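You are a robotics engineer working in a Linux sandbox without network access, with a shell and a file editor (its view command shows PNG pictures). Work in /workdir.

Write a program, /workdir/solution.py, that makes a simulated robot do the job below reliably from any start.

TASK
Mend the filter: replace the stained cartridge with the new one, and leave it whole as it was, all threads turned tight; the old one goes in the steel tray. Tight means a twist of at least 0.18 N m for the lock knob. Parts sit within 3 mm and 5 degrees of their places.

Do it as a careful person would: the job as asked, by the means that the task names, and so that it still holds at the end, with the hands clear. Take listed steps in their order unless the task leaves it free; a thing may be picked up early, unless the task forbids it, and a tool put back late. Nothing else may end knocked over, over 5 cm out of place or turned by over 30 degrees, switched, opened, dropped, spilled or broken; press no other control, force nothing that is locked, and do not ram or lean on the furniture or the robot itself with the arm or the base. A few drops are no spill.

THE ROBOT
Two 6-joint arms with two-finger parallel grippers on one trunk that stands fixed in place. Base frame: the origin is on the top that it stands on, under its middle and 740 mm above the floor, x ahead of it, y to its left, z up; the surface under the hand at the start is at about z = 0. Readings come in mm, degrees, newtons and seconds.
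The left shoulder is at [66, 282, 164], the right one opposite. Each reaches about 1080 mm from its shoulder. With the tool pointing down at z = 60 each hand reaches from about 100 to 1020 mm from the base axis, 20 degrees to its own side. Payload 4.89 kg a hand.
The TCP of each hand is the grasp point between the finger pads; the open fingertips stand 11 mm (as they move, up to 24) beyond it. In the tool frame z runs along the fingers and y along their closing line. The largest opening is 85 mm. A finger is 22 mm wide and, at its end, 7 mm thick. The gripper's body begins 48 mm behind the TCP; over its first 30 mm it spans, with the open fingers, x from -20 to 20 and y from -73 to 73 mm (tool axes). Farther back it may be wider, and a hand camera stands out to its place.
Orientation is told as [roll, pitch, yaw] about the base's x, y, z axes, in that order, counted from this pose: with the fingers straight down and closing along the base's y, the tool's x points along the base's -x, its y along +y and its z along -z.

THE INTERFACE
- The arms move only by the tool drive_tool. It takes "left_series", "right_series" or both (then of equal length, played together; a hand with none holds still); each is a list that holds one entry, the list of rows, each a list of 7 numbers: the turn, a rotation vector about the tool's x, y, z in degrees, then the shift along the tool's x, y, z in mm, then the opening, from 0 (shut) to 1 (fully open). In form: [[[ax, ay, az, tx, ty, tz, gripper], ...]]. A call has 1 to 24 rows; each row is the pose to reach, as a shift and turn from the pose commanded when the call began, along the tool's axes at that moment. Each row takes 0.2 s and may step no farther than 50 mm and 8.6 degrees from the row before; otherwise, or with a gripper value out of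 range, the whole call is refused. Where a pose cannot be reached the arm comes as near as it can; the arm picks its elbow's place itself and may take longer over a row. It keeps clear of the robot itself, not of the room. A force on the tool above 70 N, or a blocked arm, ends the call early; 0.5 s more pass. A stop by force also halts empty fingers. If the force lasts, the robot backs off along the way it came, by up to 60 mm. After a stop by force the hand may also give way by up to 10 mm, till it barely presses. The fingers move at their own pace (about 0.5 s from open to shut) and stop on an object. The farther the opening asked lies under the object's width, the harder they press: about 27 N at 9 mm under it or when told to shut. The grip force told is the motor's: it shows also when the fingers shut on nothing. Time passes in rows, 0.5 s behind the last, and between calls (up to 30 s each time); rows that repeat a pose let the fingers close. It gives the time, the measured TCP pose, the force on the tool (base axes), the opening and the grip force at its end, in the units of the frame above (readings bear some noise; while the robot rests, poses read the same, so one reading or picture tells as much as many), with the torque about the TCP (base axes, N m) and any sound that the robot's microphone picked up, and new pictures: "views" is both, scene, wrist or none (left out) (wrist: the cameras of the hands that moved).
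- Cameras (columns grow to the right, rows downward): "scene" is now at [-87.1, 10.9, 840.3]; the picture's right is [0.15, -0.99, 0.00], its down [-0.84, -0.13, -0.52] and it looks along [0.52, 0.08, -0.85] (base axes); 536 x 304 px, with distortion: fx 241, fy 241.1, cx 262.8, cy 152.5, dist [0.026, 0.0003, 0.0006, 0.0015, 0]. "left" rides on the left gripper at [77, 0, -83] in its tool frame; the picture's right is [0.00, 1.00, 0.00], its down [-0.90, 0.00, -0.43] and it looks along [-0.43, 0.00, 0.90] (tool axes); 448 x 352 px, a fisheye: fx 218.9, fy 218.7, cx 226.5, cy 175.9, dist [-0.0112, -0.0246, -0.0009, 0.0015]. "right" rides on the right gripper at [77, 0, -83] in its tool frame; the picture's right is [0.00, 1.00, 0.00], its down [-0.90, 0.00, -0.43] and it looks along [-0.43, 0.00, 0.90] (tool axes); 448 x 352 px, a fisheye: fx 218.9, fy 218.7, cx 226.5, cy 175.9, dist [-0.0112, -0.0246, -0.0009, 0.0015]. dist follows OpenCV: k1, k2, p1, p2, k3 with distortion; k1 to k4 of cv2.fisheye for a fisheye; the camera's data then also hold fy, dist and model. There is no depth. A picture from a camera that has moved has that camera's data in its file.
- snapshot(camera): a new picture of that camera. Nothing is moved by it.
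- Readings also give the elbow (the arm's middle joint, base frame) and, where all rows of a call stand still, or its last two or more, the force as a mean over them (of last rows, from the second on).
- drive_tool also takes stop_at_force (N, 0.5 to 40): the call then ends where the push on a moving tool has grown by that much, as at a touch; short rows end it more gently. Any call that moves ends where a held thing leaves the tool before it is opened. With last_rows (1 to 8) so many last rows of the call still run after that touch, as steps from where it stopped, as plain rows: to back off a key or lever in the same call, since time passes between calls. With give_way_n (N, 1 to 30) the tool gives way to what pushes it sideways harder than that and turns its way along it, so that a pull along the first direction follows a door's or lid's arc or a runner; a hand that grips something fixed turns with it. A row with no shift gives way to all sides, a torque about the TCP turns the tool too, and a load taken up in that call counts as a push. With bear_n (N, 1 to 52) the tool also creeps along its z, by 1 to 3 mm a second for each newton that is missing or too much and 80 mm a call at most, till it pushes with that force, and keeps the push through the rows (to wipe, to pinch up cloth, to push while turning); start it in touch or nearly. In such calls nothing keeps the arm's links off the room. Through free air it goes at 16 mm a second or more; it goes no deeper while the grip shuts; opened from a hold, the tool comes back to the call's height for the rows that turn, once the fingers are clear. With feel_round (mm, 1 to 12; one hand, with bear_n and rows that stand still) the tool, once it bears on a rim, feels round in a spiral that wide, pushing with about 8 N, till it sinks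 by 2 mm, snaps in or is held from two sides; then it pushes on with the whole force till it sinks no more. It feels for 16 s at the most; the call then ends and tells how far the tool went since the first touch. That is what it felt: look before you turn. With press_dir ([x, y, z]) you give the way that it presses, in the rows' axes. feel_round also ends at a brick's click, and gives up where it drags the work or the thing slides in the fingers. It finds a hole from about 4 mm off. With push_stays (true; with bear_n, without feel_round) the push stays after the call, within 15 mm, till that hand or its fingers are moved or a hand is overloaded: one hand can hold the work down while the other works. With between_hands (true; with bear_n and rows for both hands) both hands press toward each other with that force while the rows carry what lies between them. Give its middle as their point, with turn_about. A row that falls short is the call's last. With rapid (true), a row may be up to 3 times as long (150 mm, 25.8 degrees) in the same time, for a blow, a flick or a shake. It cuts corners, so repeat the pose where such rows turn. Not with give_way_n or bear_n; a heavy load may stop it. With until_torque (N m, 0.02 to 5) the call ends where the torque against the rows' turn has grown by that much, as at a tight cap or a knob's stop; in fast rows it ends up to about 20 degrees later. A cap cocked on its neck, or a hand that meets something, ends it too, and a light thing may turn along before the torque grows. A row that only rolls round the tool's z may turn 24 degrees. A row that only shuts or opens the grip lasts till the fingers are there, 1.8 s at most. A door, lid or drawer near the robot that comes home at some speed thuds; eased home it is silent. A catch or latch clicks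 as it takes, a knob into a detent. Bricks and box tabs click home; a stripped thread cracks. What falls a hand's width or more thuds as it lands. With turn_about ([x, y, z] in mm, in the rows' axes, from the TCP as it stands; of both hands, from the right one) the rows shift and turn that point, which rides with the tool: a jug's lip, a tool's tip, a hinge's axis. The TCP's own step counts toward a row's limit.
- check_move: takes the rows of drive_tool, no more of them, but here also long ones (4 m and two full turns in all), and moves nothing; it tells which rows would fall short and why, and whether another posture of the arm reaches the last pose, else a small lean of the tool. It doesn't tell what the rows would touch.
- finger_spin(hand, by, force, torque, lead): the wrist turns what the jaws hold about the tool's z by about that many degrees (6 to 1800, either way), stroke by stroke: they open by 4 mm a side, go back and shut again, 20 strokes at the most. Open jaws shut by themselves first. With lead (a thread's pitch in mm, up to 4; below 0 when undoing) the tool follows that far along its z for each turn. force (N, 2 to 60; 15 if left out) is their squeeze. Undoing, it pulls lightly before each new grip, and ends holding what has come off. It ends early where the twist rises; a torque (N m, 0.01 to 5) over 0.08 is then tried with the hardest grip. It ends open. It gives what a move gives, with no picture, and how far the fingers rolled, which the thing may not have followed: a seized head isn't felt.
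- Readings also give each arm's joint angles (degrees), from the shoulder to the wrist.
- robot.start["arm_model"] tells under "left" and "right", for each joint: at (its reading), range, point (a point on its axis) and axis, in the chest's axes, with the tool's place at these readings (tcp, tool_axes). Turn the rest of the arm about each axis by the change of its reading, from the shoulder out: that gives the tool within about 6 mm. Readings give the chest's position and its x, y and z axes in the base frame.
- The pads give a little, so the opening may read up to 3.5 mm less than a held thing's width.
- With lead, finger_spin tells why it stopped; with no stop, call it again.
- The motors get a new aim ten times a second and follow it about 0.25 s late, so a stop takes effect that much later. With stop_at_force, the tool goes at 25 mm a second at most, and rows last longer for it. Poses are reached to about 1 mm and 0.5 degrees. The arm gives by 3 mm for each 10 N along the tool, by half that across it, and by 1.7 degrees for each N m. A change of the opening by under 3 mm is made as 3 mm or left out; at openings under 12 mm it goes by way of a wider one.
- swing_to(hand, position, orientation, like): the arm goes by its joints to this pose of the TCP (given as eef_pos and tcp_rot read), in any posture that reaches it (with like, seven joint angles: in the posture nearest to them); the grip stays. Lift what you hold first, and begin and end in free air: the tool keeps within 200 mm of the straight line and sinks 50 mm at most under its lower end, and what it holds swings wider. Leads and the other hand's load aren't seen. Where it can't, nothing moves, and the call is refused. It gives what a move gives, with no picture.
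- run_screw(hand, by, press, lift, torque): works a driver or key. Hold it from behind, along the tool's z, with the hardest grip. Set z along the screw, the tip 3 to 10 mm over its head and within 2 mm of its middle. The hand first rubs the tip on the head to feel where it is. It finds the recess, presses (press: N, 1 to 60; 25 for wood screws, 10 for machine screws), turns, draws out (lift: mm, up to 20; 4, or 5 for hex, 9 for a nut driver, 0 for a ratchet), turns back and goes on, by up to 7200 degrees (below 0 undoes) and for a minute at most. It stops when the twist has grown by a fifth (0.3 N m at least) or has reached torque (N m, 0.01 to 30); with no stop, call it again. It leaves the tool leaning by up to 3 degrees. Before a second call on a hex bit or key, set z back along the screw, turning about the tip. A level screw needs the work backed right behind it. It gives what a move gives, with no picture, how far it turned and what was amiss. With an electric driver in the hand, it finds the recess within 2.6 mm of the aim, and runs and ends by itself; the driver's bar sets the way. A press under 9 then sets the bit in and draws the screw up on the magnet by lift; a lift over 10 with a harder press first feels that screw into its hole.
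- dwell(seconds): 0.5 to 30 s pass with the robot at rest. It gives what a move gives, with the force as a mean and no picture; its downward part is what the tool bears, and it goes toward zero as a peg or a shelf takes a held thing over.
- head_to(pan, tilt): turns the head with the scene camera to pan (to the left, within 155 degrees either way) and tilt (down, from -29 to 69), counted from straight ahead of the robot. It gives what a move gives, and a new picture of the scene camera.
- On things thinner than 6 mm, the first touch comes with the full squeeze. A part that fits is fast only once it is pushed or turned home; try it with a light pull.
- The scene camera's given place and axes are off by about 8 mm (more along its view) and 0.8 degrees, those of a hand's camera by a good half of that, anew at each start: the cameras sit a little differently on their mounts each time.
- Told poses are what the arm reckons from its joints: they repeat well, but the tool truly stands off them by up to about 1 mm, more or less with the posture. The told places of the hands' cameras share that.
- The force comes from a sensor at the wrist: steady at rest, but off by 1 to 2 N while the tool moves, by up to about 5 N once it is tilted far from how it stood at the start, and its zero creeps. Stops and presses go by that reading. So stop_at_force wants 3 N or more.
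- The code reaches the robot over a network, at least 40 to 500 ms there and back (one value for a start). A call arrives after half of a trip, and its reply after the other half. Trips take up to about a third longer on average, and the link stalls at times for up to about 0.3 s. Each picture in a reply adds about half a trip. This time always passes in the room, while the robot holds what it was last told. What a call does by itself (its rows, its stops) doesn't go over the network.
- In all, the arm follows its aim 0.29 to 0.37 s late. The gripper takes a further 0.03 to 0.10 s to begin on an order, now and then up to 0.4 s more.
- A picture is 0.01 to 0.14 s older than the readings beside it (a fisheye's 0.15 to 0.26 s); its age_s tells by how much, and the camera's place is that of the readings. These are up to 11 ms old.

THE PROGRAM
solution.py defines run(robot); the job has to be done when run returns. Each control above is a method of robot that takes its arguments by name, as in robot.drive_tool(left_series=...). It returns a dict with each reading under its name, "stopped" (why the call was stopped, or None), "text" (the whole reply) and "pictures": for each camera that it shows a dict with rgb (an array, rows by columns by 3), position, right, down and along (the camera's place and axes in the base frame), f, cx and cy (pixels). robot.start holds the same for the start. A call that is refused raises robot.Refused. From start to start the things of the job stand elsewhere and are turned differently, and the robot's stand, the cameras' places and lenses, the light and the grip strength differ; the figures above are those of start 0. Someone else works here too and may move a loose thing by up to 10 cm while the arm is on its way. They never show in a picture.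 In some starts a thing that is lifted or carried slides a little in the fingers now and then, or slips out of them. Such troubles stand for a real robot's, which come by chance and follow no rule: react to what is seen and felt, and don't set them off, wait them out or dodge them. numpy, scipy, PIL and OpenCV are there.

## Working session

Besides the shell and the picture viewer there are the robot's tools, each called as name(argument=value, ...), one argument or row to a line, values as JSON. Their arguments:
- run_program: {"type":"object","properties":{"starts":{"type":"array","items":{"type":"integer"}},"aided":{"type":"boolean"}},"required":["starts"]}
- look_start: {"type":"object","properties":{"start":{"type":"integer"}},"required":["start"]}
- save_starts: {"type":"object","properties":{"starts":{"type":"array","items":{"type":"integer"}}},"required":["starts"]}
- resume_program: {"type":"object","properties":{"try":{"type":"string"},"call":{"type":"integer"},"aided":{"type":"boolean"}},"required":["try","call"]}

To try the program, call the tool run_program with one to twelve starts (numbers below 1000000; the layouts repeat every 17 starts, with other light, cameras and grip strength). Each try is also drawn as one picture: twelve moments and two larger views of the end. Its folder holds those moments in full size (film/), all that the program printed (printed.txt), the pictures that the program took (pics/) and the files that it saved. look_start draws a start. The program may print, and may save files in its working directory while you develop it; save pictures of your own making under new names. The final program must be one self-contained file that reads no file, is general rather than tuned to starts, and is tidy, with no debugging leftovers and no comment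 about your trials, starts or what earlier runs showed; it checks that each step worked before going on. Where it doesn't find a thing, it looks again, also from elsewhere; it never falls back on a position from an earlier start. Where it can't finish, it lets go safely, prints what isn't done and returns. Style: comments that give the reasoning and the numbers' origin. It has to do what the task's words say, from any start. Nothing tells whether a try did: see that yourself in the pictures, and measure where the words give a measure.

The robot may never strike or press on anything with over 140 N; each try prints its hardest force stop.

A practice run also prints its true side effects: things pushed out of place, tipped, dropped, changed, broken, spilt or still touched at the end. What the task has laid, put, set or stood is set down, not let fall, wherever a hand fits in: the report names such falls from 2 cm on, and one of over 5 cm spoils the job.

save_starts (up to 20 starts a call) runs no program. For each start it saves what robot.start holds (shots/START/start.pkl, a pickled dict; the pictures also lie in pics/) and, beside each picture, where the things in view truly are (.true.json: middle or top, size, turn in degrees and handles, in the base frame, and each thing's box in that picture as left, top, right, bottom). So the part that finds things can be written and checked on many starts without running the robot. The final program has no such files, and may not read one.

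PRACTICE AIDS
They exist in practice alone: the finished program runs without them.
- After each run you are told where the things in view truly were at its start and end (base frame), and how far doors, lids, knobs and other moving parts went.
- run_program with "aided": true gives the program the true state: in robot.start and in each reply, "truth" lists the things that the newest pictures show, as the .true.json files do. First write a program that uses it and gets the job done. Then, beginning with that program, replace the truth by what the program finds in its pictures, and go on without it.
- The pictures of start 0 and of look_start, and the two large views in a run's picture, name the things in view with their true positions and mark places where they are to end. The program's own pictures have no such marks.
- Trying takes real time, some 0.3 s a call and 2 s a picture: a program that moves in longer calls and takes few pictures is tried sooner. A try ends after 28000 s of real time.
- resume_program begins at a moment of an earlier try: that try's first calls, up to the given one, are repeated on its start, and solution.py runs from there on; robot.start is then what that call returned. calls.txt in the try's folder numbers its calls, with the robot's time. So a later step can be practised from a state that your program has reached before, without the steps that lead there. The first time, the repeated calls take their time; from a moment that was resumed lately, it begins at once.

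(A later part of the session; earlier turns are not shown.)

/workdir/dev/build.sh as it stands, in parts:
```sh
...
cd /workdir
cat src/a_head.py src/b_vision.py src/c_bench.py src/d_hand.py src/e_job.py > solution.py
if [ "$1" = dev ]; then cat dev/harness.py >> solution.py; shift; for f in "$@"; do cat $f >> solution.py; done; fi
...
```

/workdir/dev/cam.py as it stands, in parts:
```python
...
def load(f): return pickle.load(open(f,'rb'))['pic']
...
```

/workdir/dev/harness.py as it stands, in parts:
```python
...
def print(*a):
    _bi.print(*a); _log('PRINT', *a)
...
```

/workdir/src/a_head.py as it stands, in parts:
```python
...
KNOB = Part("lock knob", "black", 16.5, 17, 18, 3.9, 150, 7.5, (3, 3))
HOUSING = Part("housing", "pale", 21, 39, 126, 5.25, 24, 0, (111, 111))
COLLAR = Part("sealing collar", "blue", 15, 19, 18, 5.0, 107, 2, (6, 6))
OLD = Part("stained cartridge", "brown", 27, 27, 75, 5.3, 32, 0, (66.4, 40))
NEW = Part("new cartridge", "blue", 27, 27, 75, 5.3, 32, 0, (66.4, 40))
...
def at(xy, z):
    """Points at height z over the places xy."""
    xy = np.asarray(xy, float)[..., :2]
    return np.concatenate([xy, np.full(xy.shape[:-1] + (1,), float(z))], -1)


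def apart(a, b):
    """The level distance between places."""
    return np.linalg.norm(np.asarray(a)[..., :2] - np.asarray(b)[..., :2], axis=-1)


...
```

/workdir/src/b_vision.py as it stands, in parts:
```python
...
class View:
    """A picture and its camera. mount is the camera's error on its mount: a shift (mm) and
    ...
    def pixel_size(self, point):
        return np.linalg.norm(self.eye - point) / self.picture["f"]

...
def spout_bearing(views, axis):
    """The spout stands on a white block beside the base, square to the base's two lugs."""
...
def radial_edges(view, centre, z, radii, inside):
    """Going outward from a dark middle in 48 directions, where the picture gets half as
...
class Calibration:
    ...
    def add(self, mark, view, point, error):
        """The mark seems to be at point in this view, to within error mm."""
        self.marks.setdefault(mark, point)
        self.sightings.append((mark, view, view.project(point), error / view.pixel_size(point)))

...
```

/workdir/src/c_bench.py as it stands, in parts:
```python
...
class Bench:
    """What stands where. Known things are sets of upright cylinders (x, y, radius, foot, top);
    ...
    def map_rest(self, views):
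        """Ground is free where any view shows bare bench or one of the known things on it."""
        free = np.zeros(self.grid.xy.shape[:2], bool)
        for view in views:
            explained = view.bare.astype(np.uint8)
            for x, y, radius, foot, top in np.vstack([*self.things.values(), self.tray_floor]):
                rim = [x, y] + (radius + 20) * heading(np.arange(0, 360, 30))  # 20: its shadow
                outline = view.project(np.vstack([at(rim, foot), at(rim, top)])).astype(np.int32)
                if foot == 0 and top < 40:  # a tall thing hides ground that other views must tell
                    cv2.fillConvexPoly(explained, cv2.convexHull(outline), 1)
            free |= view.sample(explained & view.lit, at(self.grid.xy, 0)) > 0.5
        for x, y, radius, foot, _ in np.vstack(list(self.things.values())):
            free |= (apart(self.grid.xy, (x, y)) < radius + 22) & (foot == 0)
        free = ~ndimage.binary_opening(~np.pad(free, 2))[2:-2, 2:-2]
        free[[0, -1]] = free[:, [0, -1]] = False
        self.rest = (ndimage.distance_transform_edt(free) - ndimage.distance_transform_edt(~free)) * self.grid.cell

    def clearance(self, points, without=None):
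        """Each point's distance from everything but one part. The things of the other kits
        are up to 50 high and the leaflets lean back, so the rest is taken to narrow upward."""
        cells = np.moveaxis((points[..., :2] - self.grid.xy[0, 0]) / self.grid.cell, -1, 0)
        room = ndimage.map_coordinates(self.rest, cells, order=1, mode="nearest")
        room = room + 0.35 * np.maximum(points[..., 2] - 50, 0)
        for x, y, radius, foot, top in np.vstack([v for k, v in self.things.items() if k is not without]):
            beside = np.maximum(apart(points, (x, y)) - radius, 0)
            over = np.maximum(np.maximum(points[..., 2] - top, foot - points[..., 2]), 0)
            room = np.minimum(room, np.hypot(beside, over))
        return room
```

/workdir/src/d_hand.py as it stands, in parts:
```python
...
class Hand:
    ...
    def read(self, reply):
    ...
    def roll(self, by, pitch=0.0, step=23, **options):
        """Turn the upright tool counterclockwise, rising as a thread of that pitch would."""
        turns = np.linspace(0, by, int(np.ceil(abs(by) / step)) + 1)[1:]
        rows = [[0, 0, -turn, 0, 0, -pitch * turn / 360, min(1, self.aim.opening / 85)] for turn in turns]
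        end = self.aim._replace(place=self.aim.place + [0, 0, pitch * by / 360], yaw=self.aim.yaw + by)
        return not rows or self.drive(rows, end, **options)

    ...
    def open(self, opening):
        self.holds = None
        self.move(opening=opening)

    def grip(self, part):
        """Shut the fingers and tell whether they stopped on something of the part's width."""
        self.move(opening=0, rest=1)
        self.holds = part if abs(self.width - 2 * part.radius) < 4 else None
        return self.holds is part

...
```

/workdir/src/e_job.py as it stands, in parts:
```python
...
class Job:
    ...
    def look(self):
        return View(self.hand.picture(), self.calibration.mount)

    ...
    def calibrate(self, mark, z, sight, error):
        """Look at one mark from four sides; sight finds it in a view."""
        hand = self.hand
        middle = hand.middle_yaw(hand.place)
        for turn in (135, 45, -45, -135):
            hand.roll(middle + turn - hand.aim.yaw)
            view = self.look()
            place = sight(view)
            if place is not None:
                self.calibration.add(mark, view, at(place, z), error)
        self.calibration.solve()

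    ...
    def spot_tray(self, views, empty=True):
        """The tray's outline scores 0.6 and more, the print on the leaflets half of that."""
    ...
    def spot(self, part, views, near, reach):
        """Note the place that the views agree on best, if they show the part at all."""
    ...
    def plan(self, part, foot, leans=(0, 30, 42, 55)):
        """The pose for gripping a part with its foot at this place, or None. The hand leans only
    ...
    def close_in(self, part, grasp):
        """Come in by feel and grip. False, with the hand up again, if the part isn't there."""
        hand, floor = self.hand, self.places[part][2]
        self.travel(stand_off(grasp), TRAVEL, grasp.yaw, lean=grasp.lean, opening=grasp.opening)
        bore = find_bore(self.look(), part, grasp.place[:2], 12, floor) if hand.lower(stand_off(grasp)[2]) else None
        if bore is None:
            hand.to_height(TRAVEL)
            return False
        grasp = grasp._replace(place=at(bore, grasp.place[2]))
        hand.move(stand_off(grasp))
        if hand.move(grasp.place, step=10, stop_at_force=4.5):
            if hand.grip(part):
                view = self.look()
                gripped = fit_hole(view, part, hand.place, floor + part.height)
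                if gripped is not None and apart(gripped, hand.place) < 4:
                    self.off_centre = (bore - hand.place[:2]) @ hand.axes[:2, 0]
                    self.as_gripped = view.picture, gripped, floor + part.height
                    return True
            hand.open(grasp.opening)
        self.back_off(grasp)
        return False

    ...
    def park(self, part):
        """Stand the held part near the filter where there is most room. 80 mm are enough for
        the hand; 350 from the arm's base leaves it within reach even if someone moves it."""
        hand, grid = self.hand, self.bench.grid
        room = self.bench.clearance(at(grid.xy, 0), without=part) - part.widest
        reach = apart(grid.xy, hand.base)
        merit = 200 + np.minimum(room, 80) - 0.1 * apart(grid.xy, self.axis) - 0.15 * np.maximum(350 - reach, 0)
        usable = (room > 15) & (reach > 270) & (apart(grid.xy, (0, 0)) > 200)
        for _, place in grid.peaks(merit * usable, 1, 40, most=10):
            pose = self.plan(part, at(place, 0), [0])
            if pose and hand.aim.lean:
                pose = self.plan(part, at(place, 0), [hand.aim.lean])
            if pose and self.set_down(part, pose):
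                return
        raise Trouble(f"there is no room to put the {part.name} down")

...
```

```bash
cd /workdir; for s in 7 14; do echo == $s; tail -28 runs/020_start$s/log.txt | cut -c1-260; done; echo == 13; grep -n "bring_out" -A3 runs/020_start13/log.txt | head -70 | cut -c1-240
```

```text
== 7
 151 discard/look_from/look/picture t=290.8 p=[284.8, 749.1, 390.2] r=[-0.1, -0.2, 0.2] F=[0.0, 0.5, -0.8] M=0.01 w=85.0   
   PIC 21_discard new:[299, 299, 38] filter:[244, 819, 63] sealing:[101, 700, 9] lock:[110, 794, 9] stained:[245, 658, 42] steel:[250, 659, 14]
   # find_tray [[] False] -> [0.72 [242.91 656.45] 0]
 152 install/pick/locate/look_from/travel t=294.6 p=[299.6, 297.0, 314.8] r=[0.1, -0.2, 0.2] F=[-1.1, -0.1, -1.0] M=0.01 w=85.0   
 153 install/pick/locate/look_from/look/picture t=295.5 p=[300.0, 297.2, 314.8] r=[-0.2, -0.2, 0.2] F=[-1.0, -0.1, -1.0] M=0.02 w=85.0   
   PIC 22_install-pick-locate new:[299, 299, 38] filter:[244, 819, 63] sealing:[101, 700, 9] lock:[110, 794, 9] stained:[245, 658, 42]
   # find_upright [new cartridge [297.7  298.11] 130] -> [[0.84 [298.2  298.61]]]
   # note [new cartridge [298.2  298.61]] -> None
 154 install/pick/plan/can_reach every row is in reach
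   # plan [new cartridge [298.2  298.61   0.  ]] -> Pose([298.2  298.61  87.  ],33,0,76)
 155 install/pick/close_in/travel t=298.4 p=[298.4, 299.1, 240.6] r=[0.2, -0.1, 33.0] F=[-0.8, -0.3, -0.2] M=0.0 w=76.0   
 156 install/pick/close_in/lower t=303.8 p=[298.4, 298.8, 123.2] r=[0.2, -0.1, 32.9] F=[-0.4, -0.4, -0.7] M=0.03 w=76.0   
 157 install/pick/close_in/look/picture t=304.7 p=[298.3, 298.8, 123.2] r=[0.1, -0.2, 32.9] F=[-0.4, -0.3, -0.7] M=0.02 w=76.0   
   PIC 23_install-pick-close_in new:[376, 326, 38] filter:[244, 819, 63] sealing:[101, 700, 9] lock:[110, 794, 9] stained:[245, 658, 42] steel:[250, 659, 14]
   # find_upright [new cartridge [298.2  298.61] 12 0.00] -> []
   # fit_hole [new cartridge [298.2  298.61] 75.00] -> None
 158 install/pick/close_in t=306.2 p=[298.3, 298.6, 239.7] r=[0.1, -0.3, 32.9] F=[-0.7, 0.5, -1.1] M=-0.01 w=76.0   
   ## close_in [new cartridge Pose([298.2  298.61  87.  ],33,0,76)] 0.00 False
 159 install/pick/locate/look_from/travel t=307.3 p=[297.8, 298.4, 315.4] r=[0.1, -0.3, 32.9] F=[-1.5, -0.2, -1.0] M=0.01 w=76.0   
 160 install/pick/locate/look_from/travel t=309.0 p=[301.1, 297.0, 315.2] r=[0.0, 0.1, -0.2] F=[-0.8, 0.5, -1.1] M=0.03 w=85.0   
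 161 install/pick/locate/look_from/look/picture t=309.9 p=[301.0, 297.0, 315.2] r=[0.0, 0.1, -0.1] F=[-0.9, 0.5, -1.2] M=0.03 w=85.0   
   PIC 24_install-pick-locate new:[376, 326, 38] filter:[244, 819, 63] sealing:[101, 700, 9] lock:[110, 794, 9] stained:[245, 658, 42]
   # find_upright [new cartridge [298.2  298.61] 130] -> [[0.66 [373.7  324.61]]]
   # note [new cartridge [373.7  324.61]] -> None
   # plan [new cartridge [373.7  324.61   0.  ]] -> None
PRINT Stopped: no way to grip the new cartridge is clear. Not done: put in the new cartridge; press on the sealing collar; put on the housing; screw the lock knob tight.
 162 let_go/open t=315.3 p=[301.0, 297.0, 315.2] r=[0.0, 0.1, -0.1] F=[-0.9, 0.5, -1.3] M=0.03 w=85.0   
 163 let_go t=316.2 p=[301.0, 297.0, 315.2] r=[0.0, 0.1, -0.1] F=[-0.8, 0.5, -1.0] M=0.03 w=85.0   
== 14
  23 survey/look_from/look/picture t=38.6 p=[334.2, -130.1, 389.9] r=[0.0, 0.0, 0.1] F=[0.4, 0.0, 0.0] M=0.0 w=85.1   
   PIC 09_survey new:[325, -196, 38] filter:[355, 70, 87] lock:[355, 70, 159] stained:[355, 70, 70]
  24 survey/look_from/travel t=40.5 p=[333.8, 70.8, 390.0] r=[-0.3, 0.1, 0.1] F=[-0.1, -0.1, -0.2] M=0.0 w=85.1   
  25 survey/look_from/look/picture t=41.6 p=[333.9, 70.3, 390.0] r=[0.0, 0.1, 0.1] F=[-0.2, -0.2, -0.1] M=0.0 w=85.1   
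   PIC 10_survey new:[325, -196, 38] filter:[355, 70, 87] lock:[355, 70, 159] stained:[355, 70, 70] steel:[217, 167, 14]
  26 survey/look_from/travel t=43.5 p=[333.8, 269.2, 389.7] r=[-0.3, 0.0, 0.1] F=[-0.1, 0.1, -0.1] M=-0.01 w=85.1   
  27 survey/look_from/look/picture t=44.5 p=[334.2, 269.4, 389.7] r=[-0.1, 0.1, 0.1] F=[0.0, -0.3, 0.0] M=0.0 w=85.1   
   PIC 11_survey new:[325, -196, 38] filter:[355, 70, 87] lock:[355, 70, 159] stained:[355, 70, 70] steel:[217, 167, 14]
   # spout_bearing [[] [354.06  69.9 ]] -> 0.00
   # find_tray [[] True] -> [0.68 [219.06 162.9 ] 85]
   # find_upright [new cartridge [354.06  69.9 ] 450] -> [[0.57 [ 328.56 -185.1 ]]]
   # find_upright [new cartridge [354.06  69.9 ] 450] -> [[0.74 [ 330.06 -189.6 ]] [0.32 [223.56 497.4 ]]]
   # find_upright [new cartridge [354.06  69.9 ] 450] -> [[0.77 [ 330.06 -195.6 ]]]
   # find_upright [new cartridge [354.06  69.9 ] 450] -> [[0.80 [ 325.56 -194.1 ]] [0.31 [207.06 465.9 ]]]
   # find_upright [new cartridge [354.06  69.9 ] 450] -> [[0.77 [ 325.56 -189.6 ]]]
   # find_upright [new cartridge [354.06  69.9 ] 450] -> [[0.58 [ 325.56 -186.6 ]]]
   # note [new cartridge [ 327.57 -190.53]] -> None
   ## survey [] None None
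   # plan [new cartridge [ 327.57 -190.53    0.  ] [0]] -> None
  28 bring_out/pick/locate/look_from/travel t=55.7 p=[328.3, -189.6, 316.2] r=[0.0, 0.0, 0.1] F=[-0.4, -0.1, 0.0] M=0.0 w=85.1   
  29 bring_out/pick/locate/look_from/look/picture t=56.8 p=[328.2, -189.7, 315.9] r=[0.0, 0.0, 0.1] F=[0.0, 0.3, 0.2] M=-0.01 w=85.1   
   PIC 12_bring_out-pick-locate new:[325, -196, 38] filter:[355, 70, 87] lock:[355, 70, 159] stained:[355, 70, 70]
   # find_upright [new cartridge [ 327.57 -190.53] 130] -> [[0.83 [ 325.07 -196.03]]]
   # note [new cartridge [ 325.07 -196.03]] -> None
   # plan [new cartridge [ 325.07 -196.03    0.  ]] -> None
PRINT Stopped: no way to grip the new cartridge is clear. Not done: get at the new cartridge; take off the lock knob; take off the housing; take off the sealing collar; put the stained cartridge in the steel tray; put in the new cartridge; press on the sealing
  30 let_go/open t=62.5 p=[328.3, -190.7, 316.0] r=[0.0, 0.0, 0.1] F=[0.1, 0.1, 0.2] M=0.0 w=85.1   
  31 let_go t=63.6 p=[328.3, -190.7, 315.8] r=[0.0, 0.0, 0.1] F=[0.1, 0.3, 0.1] M=0.01 w=85.1   
== 13
55:  27 bring_out/plan/can_reach left hand would fall short: row 8, 9, 10, 11, 12, 13, 14, 15 (row 8: the arm would meet the robot's body; shor
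56:  28 bring_out/plan/can_reach left hand would fall short: row 8, 9, 10, 11, 12, 13, 14, 15 (row 8: the arm would meet the robot's body; shor
57:  29 bring_out/plan/can_reach left hand would fall short: row 9, 10, 11, 12, 13, 14 (row 9: the arm would meet the robot's body; short by 39
58:  30 bring_out/plan/can_reach left hand would fall short: row 8, 9, 10, 11, 12, 13, 14, 15 (row 8: the arm would meet the robot's body; shor
59:  31 bring_out/plan/can_reach left hand would fall short: row 8, 9, 10, 11, 12, 13, 14, 15 (row 8: the arm would meet the robot's body; shor
60:  32 bring_out/plan/can_reach left hand would fall short: row 8, 9, 10, 11, 12, 13 (row 8: the arm would meet the robot's body; short by 30.
61-   # plan [new cartridge [216.41 318.47   0.  ] [0]] -> None
62:  33 bring_out/pick/locate/look_from/travel t=52.3 p=[286.4, 273.1, 314.7] r=[0.3, -0.1, 0.1] F=[0.2, 0.6, 0.1] M=0.0 w=85.2   
63:  34 bring_out/pick/locate/look_from/look/picture t=53.3 p=[286.5, 273.3, 314.6] r=[0.1, 0.0, 0.1] F=[0.2, 0.6, 0.2] M=0.0 w=85.2   
64:   PIC 12_bring_out-pick-locate new:[220, 316, 38] filter:[305, 470, 87] lock:[305, 470, 159] stained:[305, 470, 70]
65-   # find_upright [new cartridge [216.41 318.47] 130] -> [[0.79 [218.41 320.47]]]
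66-   # note [new cartridge [218.41 320.47]] -> None
67:  35 bring_out/pick/plan/can_reach left hand would fall short: row 8, 9 (row 8: the arm would meet the robot's body; short by 29.0 mm and 0.0 deg
68:  36 bring_out/pick/plan/can_reach left hand would fall short: row 8, 9 (row 8: the arm would meet the robot's body; short by 20.0 mm and 0.0 deg
69:  37 bring_out/pick/plan/can_reach left hand would fall short: row 14 (row 14: the arm would meet the robot's body; short by 35.0 mm and 0.0 degr
70:  38 bring_out/pick/plan/can_reach left hand would fall short: row 8, 9 (row 8: the arm would meet the robot's body; short by 29.0 mm and 0.0 deg
71:  39 bring_out/pick/plan/can_reach left hand would fall short: row 9, 10 (row 9: the arm would meet the robot's body; short by 30.0 mm and 0.0 de
72:  40 bring_out/pick/plan/can_reach left hand would fall short: row 13 (row 13: the arm would meet the robot's body; short by 66.0 mm and 0.0 degr
73:  41 bring_out/pick/plan/can_reach left hand would fall short: row 9, 10, 11, 12 (row 9: the arm would meet the robot's body; short by 5.0 mm and
74:  42 bring_out/pick/plan/can_reach left hand would fall short: row 13, 14, 15, 16 (row 13: the arm would meet the robot's body; short by 15.0 mm 
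75:  43 bring_out/pick/plan/can_reach left hand would fall short: row 17, 18, 19, 20 (row 17: the arm would meet the robot's body; short by 15.0 mm 
76:  44 bring_out/pick/plan/can_reach left hand would fall short: row 20, 21, 22, 23 (row 20: the arm would meet the robot's body; short by 5.0 mm a
77:  45 bring_out/pick/plan/can_reach every row is in reach
78-   # plan [new cartridge [218.41 320.47   0.  ]] -> Pose([218.41 320.47  63.34],0,30,76)
79:  46 bring_out/pick/close_in/travel t=60.1 p=[293.4, 320.6, 240.5] r=[-0.1, 30.3, 0.1] F=[-0.2, -0.6, 0.8] M=0.05 w=76.3   
80:  47 bring_out/pick/close_in/lower t=67.9 p=[293.3, 321.0, 63.7] r=[0.0, 30.2, 0.1] F=[0.4, -1.0, 0.8] M=0.03 w=76.3   
81:  48 bring_out/pick/close_in/look/picture t=68.8 p=[293.3, 321.0, 63.7] r=[0.0, 30.2, 0.1] F=[0.2, -1.1, 1.0] M=0.02 w=76.3   
82:   PIC 13_bring_out-pick-close_in new:[220, 316, 38] filter:[305, 470, 87] lock:[305, 470, 159] stained:[305, 470, 70] steel:[263, 671, 14]
83-   # find_upright [new cartridge [218.41 320.47] 12 0.00] -> [[0.79 [218.41 317.47]]]
84-   # fit_hole [new cartridge [218.41 320.47] 75.00] -> [215.69 316.74]
85:  49 bring_out/pick/close_in t=69.9 p=[290.3, 316.7, 63.1] r=[0.0, 30.2, 0.0] F=[0.2, -1.2, 0.4] M=0.0 w=76.3   
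86:  50 bring_out/pick/close_in t=73.6 p=[216.2, 316.8, 62.5] r=[-0.1, 30.2, 0.1] F=[0.0, -1.0, 0.3] M=0.01 w=76.3   
87:  51 bring_out/pick/close_in/grip t=75.2 p=[216.3, 316.8, 62.6] r=[0.0, 30.2, 0.1] F=[-0.1, -0.9, 0.6] M=0.02 w=52.0   
88:  52 bring_out/pick/close_in/look/picture t=76.1 p=[216.3, 316.8, 62.6] r=[0.0, 30.2, 0.1] F=[-0.1, -1.0, 0.8] M=0.02 w=52.0   HELD new [3.7, -0.8, -24.6] tilt 0
89:   PIC 14_bring_out-pick-close_in new:[220, 316, 38] filter:[305, 470, 87] lock:[305, 470, 159] stained:[305, 470, 70] steel:[263, 671, 14]
90-   # fit_hole [new cartridge [216.3 316.8  62.6] 75.00] -> None
91:  53 bring_out/pick/close_in/open t=77.4 p=[216.2, 316.8, 62.5] r=[0.0, 30.2, 0.1] F=[-0.1, -1.1, 0.5] M=0.01 w=76.3   
92:  54 bring_out/pick/close_in/back_off t=78.6 p=[290.7, 317.1, 63.2] r=[0.0, 30.3, 0.1] F=[-0.5, -1.0, 0.4] M=0.02 w=76.3   
93:  55 bring_out/pick/close_in/back_off t=80.1 p=[290.4, 317.0, 239.8] r=[0.0, 29.8, 0.1] F=[0.1, -0.9, 0.3] M=0.01 w=76.3   
94-   ## close_in [new cartridge Pose([218.41 320.47  63.34],0,30,76)] 0.00 False
95:  56 bring_out/pick/locate/look_from/travel t=81.3 p=[290.8, 316.3, 315.4] r=[0.0, 29.8, 0.1] F=[0.0, -1.0, 0.3] M=0.0 w=76.3   
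96:  57 bring_out/pick/locate/look_from/travel t=82.9 p=[288.9, 276.4, 315.0] r=[0.1, 0.1, 0.1] F=[-0.1, 0.6, 0.2] M=0.02 w=85.2   
97:  58 bring_out/pick/locate/look_from/look/picture t=83.9 p=[288.9, 276.4, 315.0] r=[-0.1, 0.0, 0.1] F=[0.0, 0.5, 0.3] M=0.01 w=85.2   
98:   PIC 15_bring_out-pick-locate new:[220, 316, 38] filter:[305, 470, 87] lock:[305, 470, 159] stained:[305, 470, 70]
99-   # find_upright [new cartridge [218.41 320.47] 130] -> [[0.79 [217.41 319.47]]]
100-   # note [new cartridge [217.41 319.47]] -> None
101:  59 bring_out/pick/plan/can_reach left hand would fall short: row 8, 9 (row 8: the arm would meet the robot's body; short by 29.0 mm and 0.0 deg
102:  60 bring_out/pick/plan/can_reach left hand would fall short: row 8, 9 (row 8: the arm would meet the robot's body; short by 20.0 mm and 0.0 deg
103:  61 bring_out/pick/plan/can_reach left hand would fall short: row 14 (row 14: the arm would meet the robot's body; short by 36.0 mm and 0.0 degr
104:  62 bring_out/pick/plan/can_reach left hand would fall short: row 8, 9 (row 8: the arm would meet the robot's body; short by 30.0 mm and 0.0 deg
105:  63 bring_out/pick/plan/can_reach left hand would fall short: row 9, 10 (row 9: the arm would meet the robot's body; short by 30.0 mm and 0.0 de
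106:  64 bring_out/pick/plan/can_reach left hand would fall short: row 13 (row 13: the arm would meet the robot's body; short by 66.0 mm and 0.0 degr
107:  65 bring_out/pick/plan/can_reach left hand would fall short: row 9, 10, 11, 12 (row 9: the arm would meet the robot's body; short by 6.0 mm and
108:  66 bring_out/pick/plan/can_reach left hand would fall short: row 13, 14, 15, 16 (row 13: the arm would meet the robot's body; short by 17.0 mm 
109:  67 bring_out/pick/plan/can_reach left hand would fall short: row 13, 14, 15, 16 (row 13: the arm would meet the robot's body; short by 9.0 mm a
110:  68 bring_out/pick/plan/can_reach left hand would fall short: row 17, 18, 19, 20 (row 17: the arm would meet the robot's body; short by 17.0 mm 
111:  69 bring_out/pick/plan/can_reach left hand would fall short: row 17, 18, 19, 20 (row 17: the arm would meet the robot's body; short by 9.0 mm a
112:  70 bring_out/pick/plan/can_reach left hand would fall short: row 20, 21, 22, 23 (row 20: the arm would meet the robot's body; short by 6.0 mm a
113:  71 bring_out/pick/plan/can_reach every row is in reach
114-   # plan [new cartridge [217.41 319.47   0.  ]] -> Pose([217.41 319.47  63.34],-0,30,76)
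115:  72 bring_out/pick/close_in/travel t=90.8 p=[292.1, 319.9, 240.3] r=[0.2, 30.1, 0.2] F=[-0.1, -1.6, 0.7] M=-0.02 w=76.3   
116:  73 bring_out/pick/close_in/lower t=98.6 p=[292.2, 319.7, 63.3] r=[0.2, 30.1, 0.2] F=[-0.3, -1.1, 0.6] M=0.02 w=76.3   
117:  74 bring_out/pick/close_in/look/picture t=99.5 p=[292.1, 319.7, 63.3] r=[0.2, 30.1, 0.2] F=[-0.4, -1.1, 0.9] M=0.02 w=76.3   
118:   PIC 16_bring_out-pick-close_in new:[220, 316, 38] filter:[305, 470, 87] lock:[305, 470, 159] stained:[305, 470, 70] steel:[263, 671, 14]
119-   # find_upright [new cartridge [217.41 319.47] 12 0.00] -> [[0.79 [218.91 316.47]]]
120-   # fit_hole [new cartridge [217.41 319.47] 75.00] -> [215.81 316.38]
121:  75 bring_out/pick/close_in t=100.7 p=[290.7, 316.9, 63.4] r=[0.2, 30.1, 0.2] F=[-0.4, -0.7, 0.3] M=0.04 w=76.3   
122:  76 bring_out/pick/close_in t=104.4 p=[216.1, 316.0, 62.9] r=[0.2, 30.0, 0.2] F=[-0.1, -0.9, 0.6] M=0.01 w=76.3   
123:  77 bring_out/pick/close_in/grip t=106.4 p=[216.2, 316.0, 63.2] r=[0.4, 30.1, 0.3] F=[-0.2, -0.8, 0.4] M=0.02 w=52.0   
124:  78 bring_out/pick/close_in/look/picture t=107.3 p=[216.2, 316.0, 63.2] r=[0.4, 30.1, 0.3] F=[-0.1, -0.9, 0.7] M=0.01 w=52.0   HELD new [3.8, -1.0, -25.2] tilt 0
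```

```bash
cd /workdir; cat dev/pm.py; cat > dev/bm.py <<'E'
import pickle,sys,numpy as np,cv2
ims=[]
for d in sys.argv[2:]:
    rest,xy,things=pickle.load(open(d+'/bench.pk','rb'))
    im=np.zeros(rest.shape+(3,),np.uint8)
    im[...,1]=np.clip(rest*3+60,0,255)*(rest>0); im[...,0]=np.clip(-rest*3+80,0,255)*(rest<=0)
    im=cv2.resize(im,None,fx=3,fy=3,interpolation=cv2.INTER_NEAREST)
    for t in things:
        for x,y,r,f,top in t:
            cv2.circle(im,(int((y-xy[0,0,1])/5*3),int((x-xy[0,0,0])/5*3)),int(r/5*3),(255,255,255),1)
    im=im[::-1,::-1].copy()
    cv2.putText(im,d[-12:],(5,15),0,0.5,(255,255,0),1)
    ims.append(im)
while len(ims)%2: ims.append(ims[0]*0)
out=np.vstack([np.hstack(ims[i:i+2]) for i in range(0,len(ims),2)])
cv2.imwrite(sys.argv[1],out[...,::-1])
E
python dev/bm.py /tmp/b.png runs/020_start{7,14,1,4,13,2,3,9}; python dev/pm.py /tmp/p.png 1 3 - runs/020_start14/{06,07,08,09,12}*.pkl runs/020_start7/24*.pkl runs/020_start13/{13,14}*.pkl
```

```text
import sys,pickle,glob,numpy as np,cv2
from PIL import Image, ImageDraw
# pm.py out scale cols crop(u0,v0,u1,v1|-) pkls...
out,sc,cols,crop=sys.argv[1],float(sys.argv[2]),int(sys.argv[3]),sys.argv[4]; ims=[]
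for f in sys.argv[5:]:
    d=pickle.load(open(f,'rb')); im=Image.fromarray(d['pic']['rgb']).rotate(180)
    if crop!='-': im=im.crop(eval(crop))
    im=im.resize((int(im.width*sc),int(im.height*sc)),Image.LANCZOS)
    ImageDraw.Draw(im).text((3,3),f.replace('runs/','')[-34:],fill=(255,255,0)); ims.append(im)
w=max(i.width for i in ims);h=max(i.height for i in ims)
W=Image.new('RGB',(w*min(cols,len(ims)),h*((len(ims)+cols-1)//cols)))
for k,i in enumerate(ims): W.paste(i,(w*(k%cols),h*(k//cols)))
W.save(out)
```

View /tmp/b.png

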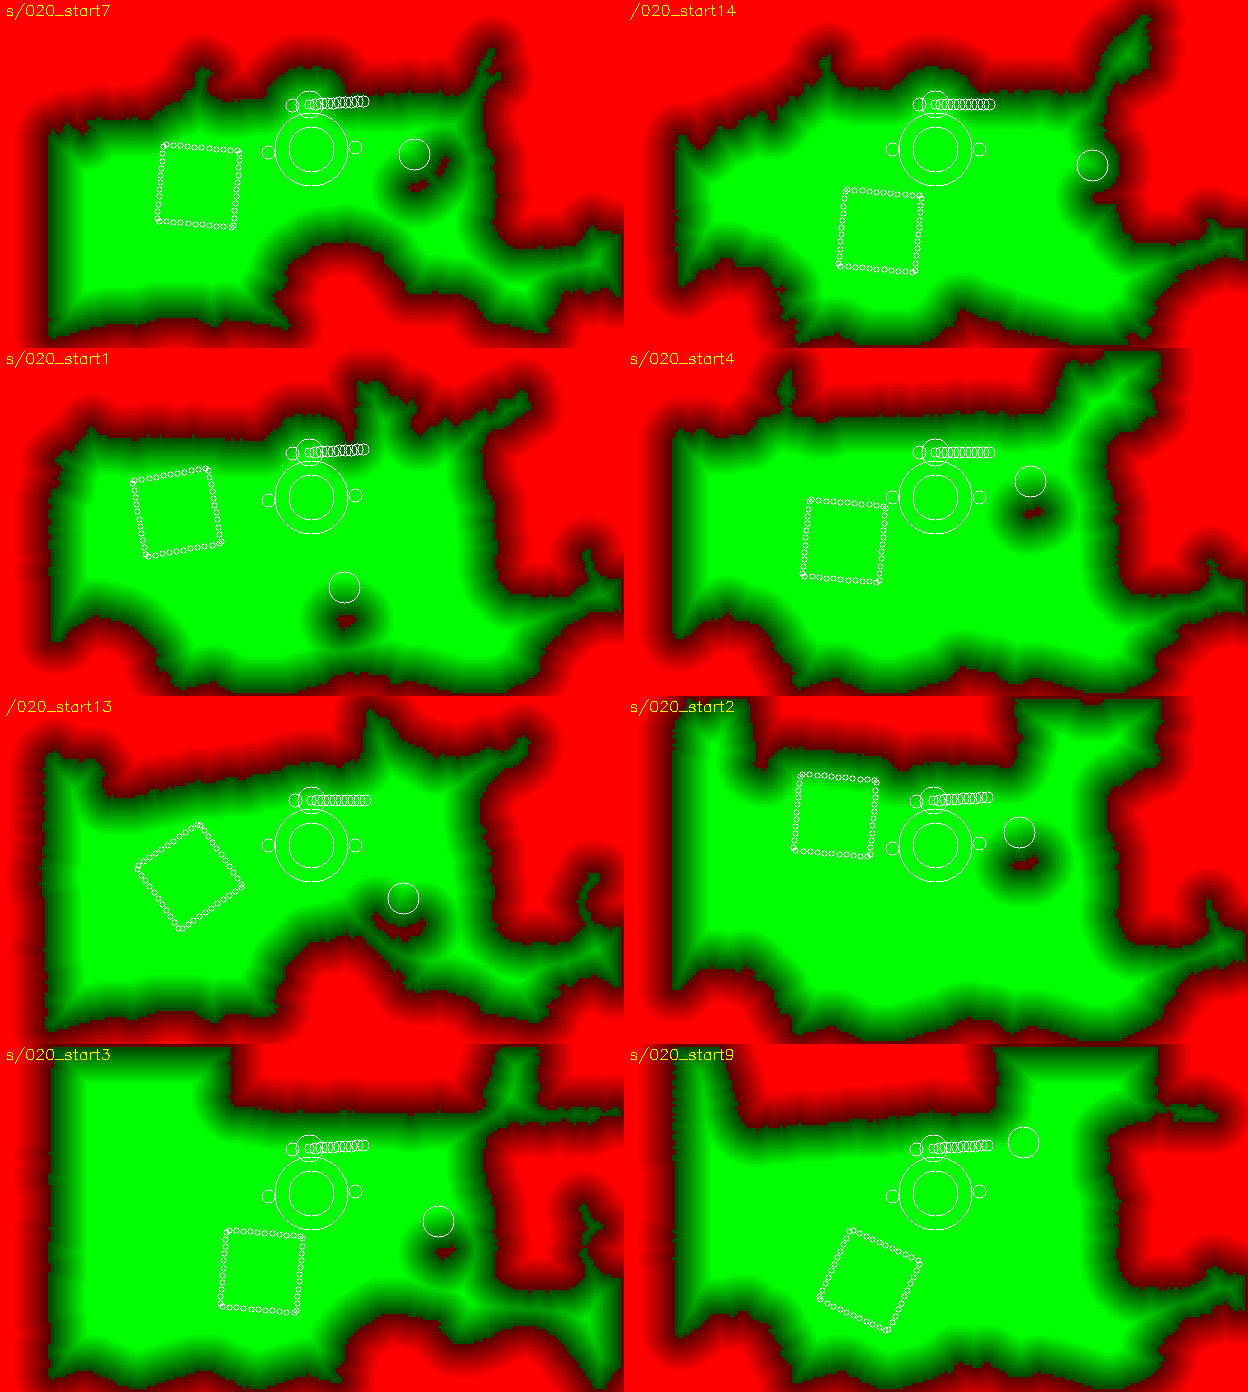

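View /tmp/p.png

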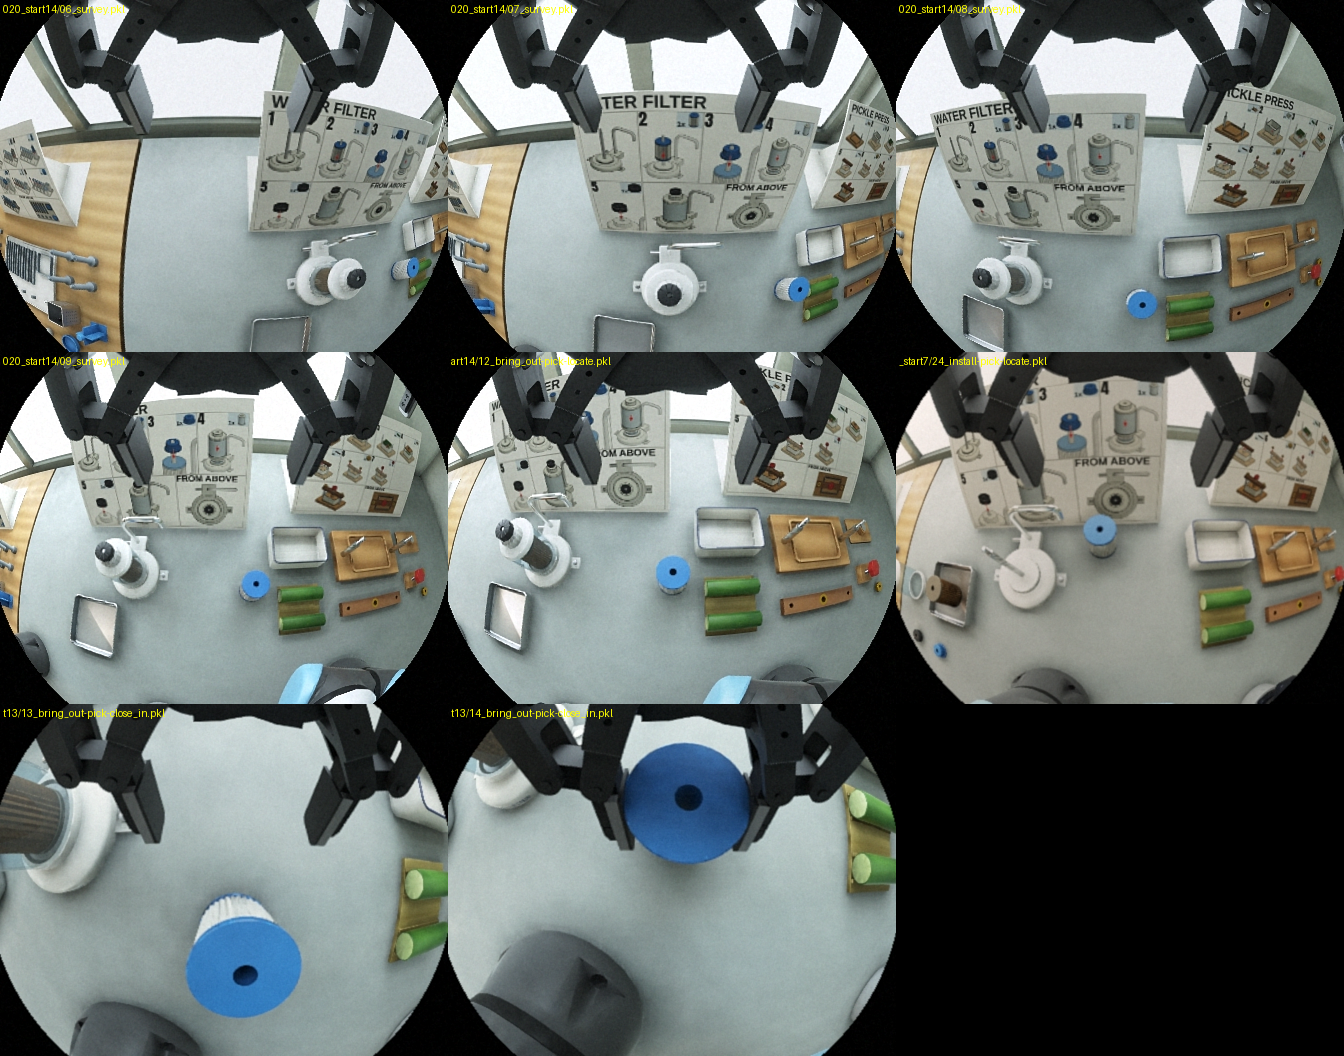

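```bash
cd /workdir; cat dev/data.py | head -40; cat > /tmp/t.py <<'E'
import pickle,glob,numpy as np,re,sys
src=''.join(open(f'/workdir/src/{n}.py').read() for n in ['a_head','b_vision','c_bench','d_hand','e_job'])
exec(src)
np.set_printoptions(precision=2,suppress=True)
def dbg(view, part, guess, z):
    centre = np.array(guess[:2], float)
    pixel = view.pixel_size(at(centre, z))
    for _ in range(4):
        edges, darkness = radial_edges(view, centre, z, np.linspace(0, part.bore + 1 + 3 * pixel, 40), 6)
        fit = least_squares(lambda c: apart(edges, c) - c[2], [*centre, part.bore], loss="cauchy", f_scale=0.3 * pixel)
        centre = fit.x[:2]
    return centre-guess[:2], 'r',round(fit.x[2],2),'lim',round(0.6+.5*pixel,2),'res',round(np.percentile(abs(fit.fun), 75),2),'lim',round(.25+.5*pixel,2),'dark',round(float(darkness),2)
for d in sorted(glob.glob('/workdir/runs/0[12][890]_*')):
    try: L=open(d+'/log.txt').read().split('\n')
    except: continue
    mount=np.zeros(6)
    for i,l in enumerate(L):
        m=re.search(r'## solve \[\] \[(.*?)\]',l)
        if m: mount=np.array(m.group(1).split(),float)
        if 'PIC' in l and 'HELD' in L[i-1] and 'close_in' in l:
            tag=l.split()[1]; D=pickle.load(open(f'{d}/{tag}.pkl','rb'))
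            part={'new':NEW,'housing':HOUSING,'lock':KNOB,'sealing':COLLAR,'stained':OLD}[L[i-1].split('HELD')[1].split()[0]]
            print(d[-11:],tag[:2],part.name[:6],int(D['rot'][1]),*dbg(View(D['pic'],mount),part,D['p'],part.height))
E
python /tmp/t.py; grep -n "left the tool" -B3 runs/020_start9/log.txt runs/018_start0/log.txt | cut -c1-250
```

```text
import pickle,glob,os,sys,numpy as np
sys.path.insert(0,'/workdir/src')
def frames(run):
    out=[]
    for f in sorted(glob.glob(run+'/[0-9]*.pkl')):
        d=pickle.load(open(f,'rb')); d['tag']=os.path.basename(f)[3:-4]; d['n']=int(os.path.basename(f)[:2]); d['file']=f
        d['T']={t['name']:t for t in d['truth'] or []}; out.append(d)
    return out
RUNS=sorted(glob.glob('/workdir/runs/014_*')+glob.glob('/workdir/runs/015_*'))
020_start13 14 new ca 30 [ 6.04 -0.64] r 6.08 lim 0.82 res 0.1 lim 0.47 dark 0.22
020_start13 17 new ca 30 [ 5.99 -0.65] r 6.09 lim 0.82 res 0.08 lim 0.47 dark 0.24
020_start13 20 new ca 29 [ 6.31 -0.9 ] r 6.12 lim 0.82 res 0.06 lim 0.47 dark 0.25
020_start13 23 new ca 30 [ 6.56 -0.65] r 6.1 lim 0.82 res 0.08 lim 0.47 dark 0.23
020_start13 26 new ca 29 [ 6.61 -0.67] r 6.11 lim 0.82 res 0.07 lim 0.47 dark 0.22
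/020_start2 24 new ca 0 [1.33 0.07] r 5.57 lim 0.87 res 0.08 lim 0.52 dark 0.12
/020_start2 28 sealin 0 [0.53 0.21] r 5.3 lim 0.87 res 0.05 lim 0.52 dark 0.12
/020_start2 32 housin 0 [ 1.16 -0.14] r 5.64 lim 0.87 res 0.1 lim 0.52 dark 0.24
/020_start2 36 lock k 0 [ 1.18 -0.25] r 4.17 lim 0.87 res 0.06 lim 0.52 dark 0.03
/020_start3 24 new ca 0 [-0.45  0.  ] r 5.41 lim 0.87 res 0.07 lim 0.52 dark 0.16
/020_start3 28 sealin 0 [0.11 0.04] r 5.07 lim 0.87 res 0.08 lim 0.52 dark 0.12
/020_start3 32 housin 0 [ 0.42 -0.37] r 5.36 lim 0.86 res 0.08 lim 0.51 dark 0.25
/020_start3 36 lock k 0 [0.49 0.39] r 4.04 lim 0.87 res 0.08 lim 0.52 dark 0.01
/020_start9 15 housin 0 [-0.86 -0.41] r 5.25 lim 0.87 res 0.13 lim 0.52 dark 0.29
/020_start9 23 sealin 0 [-0.19  0.1 ] r 5.22 lim 0.88 res 0.1 lim 0.53 dark 0.13
/020_start9 32 new ca 0 [ 0.36 -0.17] r 5.5 lim 0.88 res 0.1 lim 0.53 dark 0.18
/020_start9 36 sealin 0 [-0.06  0.14] r 5.22 lim 0.88 res 0.09 lim 0.53 dark 0.15
/020_start9 40 housin 0 [-0.39 -0.03] r 5.41 lim 0.87 res 0.15 lim 0.52 dark 0.28
/020_start9 44 lock k 0 [-0.28  0.23] r 4.12 lim 0.87 res 0.09 lim 0.52 dark 0.0
/020_start9 49 lock k 0 [-0.37  0.34] r 4.13 lim 0.87 res 0.08 lim 0.52 dark 0.03
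runs/020_start9/log.txt-135-  99 remove/park/plan/can_reach every row is in reach
runs/020_start9/log.txt-136-   # plan [housing [343.55 330.25   0.  ] [0]] -> Pose([343.55 330.25 132.97],3,0,64)
runs/020_start9/log.txt-137- 100 remove/park/set_down/travel t=195.8 p=[343.5, 330.4, 314.1] r=[-0.2, -0.1, 3.1] F=[0.4, -0.4, -1.2] M=0.01 w=42.0   HELD housing [0.5, -0.4, -70.1] tilt 0
runs/020_start9/log.txt:138: 101 remove/park/set_down/lower t=198.4 p=[344.0, 330.4, 262.9] r=[-0.2, 0.0, 3.1] F=[-0.3, -0.6, 0.0] M=0.02 w=0.0 stopped in row 6 (left hand): the held thing left the tool; the commanded pose is now the measured one ['h
--
runs/020_start9/log.txt-211- 143 remove/park/plan/can_reach every row is in reach
runs/020_start9/log.txt-212-   # plan [sealing collar [ 328.55 -139.75    0.  ] [0]] -> Pose([ 328.55 -139.75   29.18],3,0,52)
runs/020_start9/log.txt-213- 144 remove/park/set_down/travel t=278.6 p=[328.9, -139.1, 211.2] r=[-0.1, 0.0, 3.2] F=[-0.3, -0.2, -0.3] M=0.02 w=30.0   HELD sealing [-0.9, -0.9, -20.2] tilt 0
runs/020_start9/log.txt:214: 145 remove/park/set_down/lower t=279.9 p=[328.9, -138.9, 193.0] r=[-0.1, 0.1, 3.2] F=[-0.4, -0.5, 0.2] M=0.01 w=0.0 stopped in row 3 (left hand): the held thing left the tool; the commanded pose is now the measured one ['
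--
runs/018_start0/log.txt-175- 121 remove/park/plan/can_reach every row is in reach
runs/018_start0/log.txt-176-   # plan [sealing collar [ 189.4  -140.09    0.  ] [0]] -> Pose([ 189.4  -140.09   29.18],3,0,52)
runs/018_start0/log.txt-177- 122 remove/park/set_down/travel t=237.3 p=[189.1, -140.0, 211.4] r=[0.0, 0.1, 3.0] F=[0.0, -0.3, 0.6] M=0.0 w=29.2  
runs/018_start0/log.txt:178: 123 remove/park/set_down/lower t=243.5 p=[189.2, -140.2, 72.0] r=[0.1, 0.1, 3.0] F=[-0.7, -0.5, 1.2] M=0.01 w=0.0 stopped in row 15 (left hand): the held thing left the tool; the commanded pose is now the measured one 
```

```bash
cd /workdir; python - <<'E'
import re
p='src/c_bench.py'; s=open(p).read()
s=s.replace("""        free = ~ndimage.binary_opening(~np.pad(free, 2))[2:-2, 2:-2]
        free[[0, -1]] = free[:, [0, -1]] = False
""","""        free = ndimage.binary_closing(free, np.ones((5, 5)))  # what is under 25 wide is a shadow's edge
""")
s=s.replace("""        room = room + 0.35 * np.maximum(points[..., 2] - 50, 0)
""","""        room = room + 0.35 * np.maximum(points[..., 2] - 50, 0)
        room = np.maximum(room, 12 + 0.2 * room)  # shadows widen things by 20: there it may go by feel
""")
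open(p,'w').write(s)
p='src/e_job.py'; s=open(p).read()
s=s.replace("""            hand.roll(middle + turn - hand.aim.yaw)
            view = self.look()
            place = sight(view)
            if place is not None:
                self.calibration.add(mark, view, at(place, z), error)
""","""            if hand.can_reach(hand.aim._replace(yaw=middle + turn)):
                hand.roll(middle + turn - hand.aim.yaw)
                view = self.look()
                place = sight(view)
                if place is not None:
                    self.calibration.add(mark, view, at(place, z), error)
""")
s=s.replace("""            if hand.grip(part):
                view = self.look()
""","""            if hand.grip(part):
                if grasp.lean:
                    return True
                view = self.look()
""")
s=s.replace("(apart(grid.xy, (0, 0)) > 200)","(apart(grid.xy, (0, 0)) > 250)")
s=s.replace("np.minimum(room, 80) - 0.1 * apart","np.minimum(room, 70) - 0.15 * apart").replace("80 mm are enough","70 mm are enough")
open(p,'w').write(s)
E
cat > dev/remap.py <<'E'
import pickle,glob,numpy as np,re,sys,os
src=''.join(open(f'/workdir/src/{n}.py').read() for n in ['a_head','b_vision','c_bench','d_hand','e_job'])
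exec(src)
np.set_printoptions(precision=1,suppress=True)
class FH(Hand):
    def __init__(s): s.sign=1; s.base=np.array([60.,420.])
    def can_reach(s,*a): return True
for d in sys.argv[1:]:
    L=open(d+'/log.txt').read()
    mount=np.array(re.search(r'## solve \[\] \[(.*?)\]',L).group(1).split(),float)
    axis=np.array(re.search(r'spout_bearing \[\[\] \[(.*?)\]',L).group(1).split(),float)
    views=[View(pickle.load(open(f,'rb'))['pic'],mount) for f in sorted(glob.glob(d+'/*_survey.pkl'))]
    j=Job.__new__(Job); j.hand=FH(); j.axis=axis; j.tray=None; j.places={}
    j.home_yaw=spout_bearing(views,axis); j.bench=Bench(axis,j.home_yaw); j.spot_tray(views); j.spot(NEW,views,axis,450); j.bench.map_rest(views)
    o='/tmp/rm_'+os.path.basename(d); os.makedirs(o,exist_ok=True)
    pickle.dump((j.bench.rest,j.bench.grid.xy,list(j.bench.things.values())),open(o+'/bench.pk','wb'))
    print(d,j.plan(NEW,j.places[NEW]), j.plan(NEW,np.array([374,325,0.])) if d.endswith('t7') else '')
E
python dev/remap.py runs/020_start{7,14,1,4,13,2,3,9}; python dev/bm.py /tmp/b.png /tmp/rm_020_start{7,14,1,4,13,2,3,9}
```

```text
runs/020_start7 Pose(place=array([297.7, 298.1,  87. ]), yaw=np.float64(2.9999999999999925), lean=0, opening=76) Pose(place=array([374., 325.,  87.]), yaw=np.float64(33.0), lean=0, opening=76)
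runs/020_start14 Pose(place=array([ 327.6, -190.5,   87. ]), yaw=np.float64(-90.0), lean=0, opening=76) 
runs/020_start1 Pose(place=array([205.8,  15.6,  87. ]), yaw=np.float64(2.999999999999993), lean=0, opening=76) 
runs/020_start4 Pose(place=array([382.3, -87.1,  87. ]), yaw=np.float64(11.99999999999995), lean=0, opening=76) 
runs/020_start13 Pose(place=array([216.4, 318.5,  87. ]), yaw=np.float64(1.0658141036401503e-14), lean=0, opening=76) 
runs/020_start2 Pose(place=array([376.2, -69. ,  87. ]), yaw=np.float64(2.999999999999993), lean=0, opening=76) 
runs/020_start3 Pose(place=array([308. , 358.1,  87. ]), yaw=np.float64(2.9999999999999964), lean=0, opening=76) 
runs/020_start9 Pose(place=array([439.7, -75.1,  87. ]), yaw=np.float64(78.00000000000001), lean=0, opening=76) 
```

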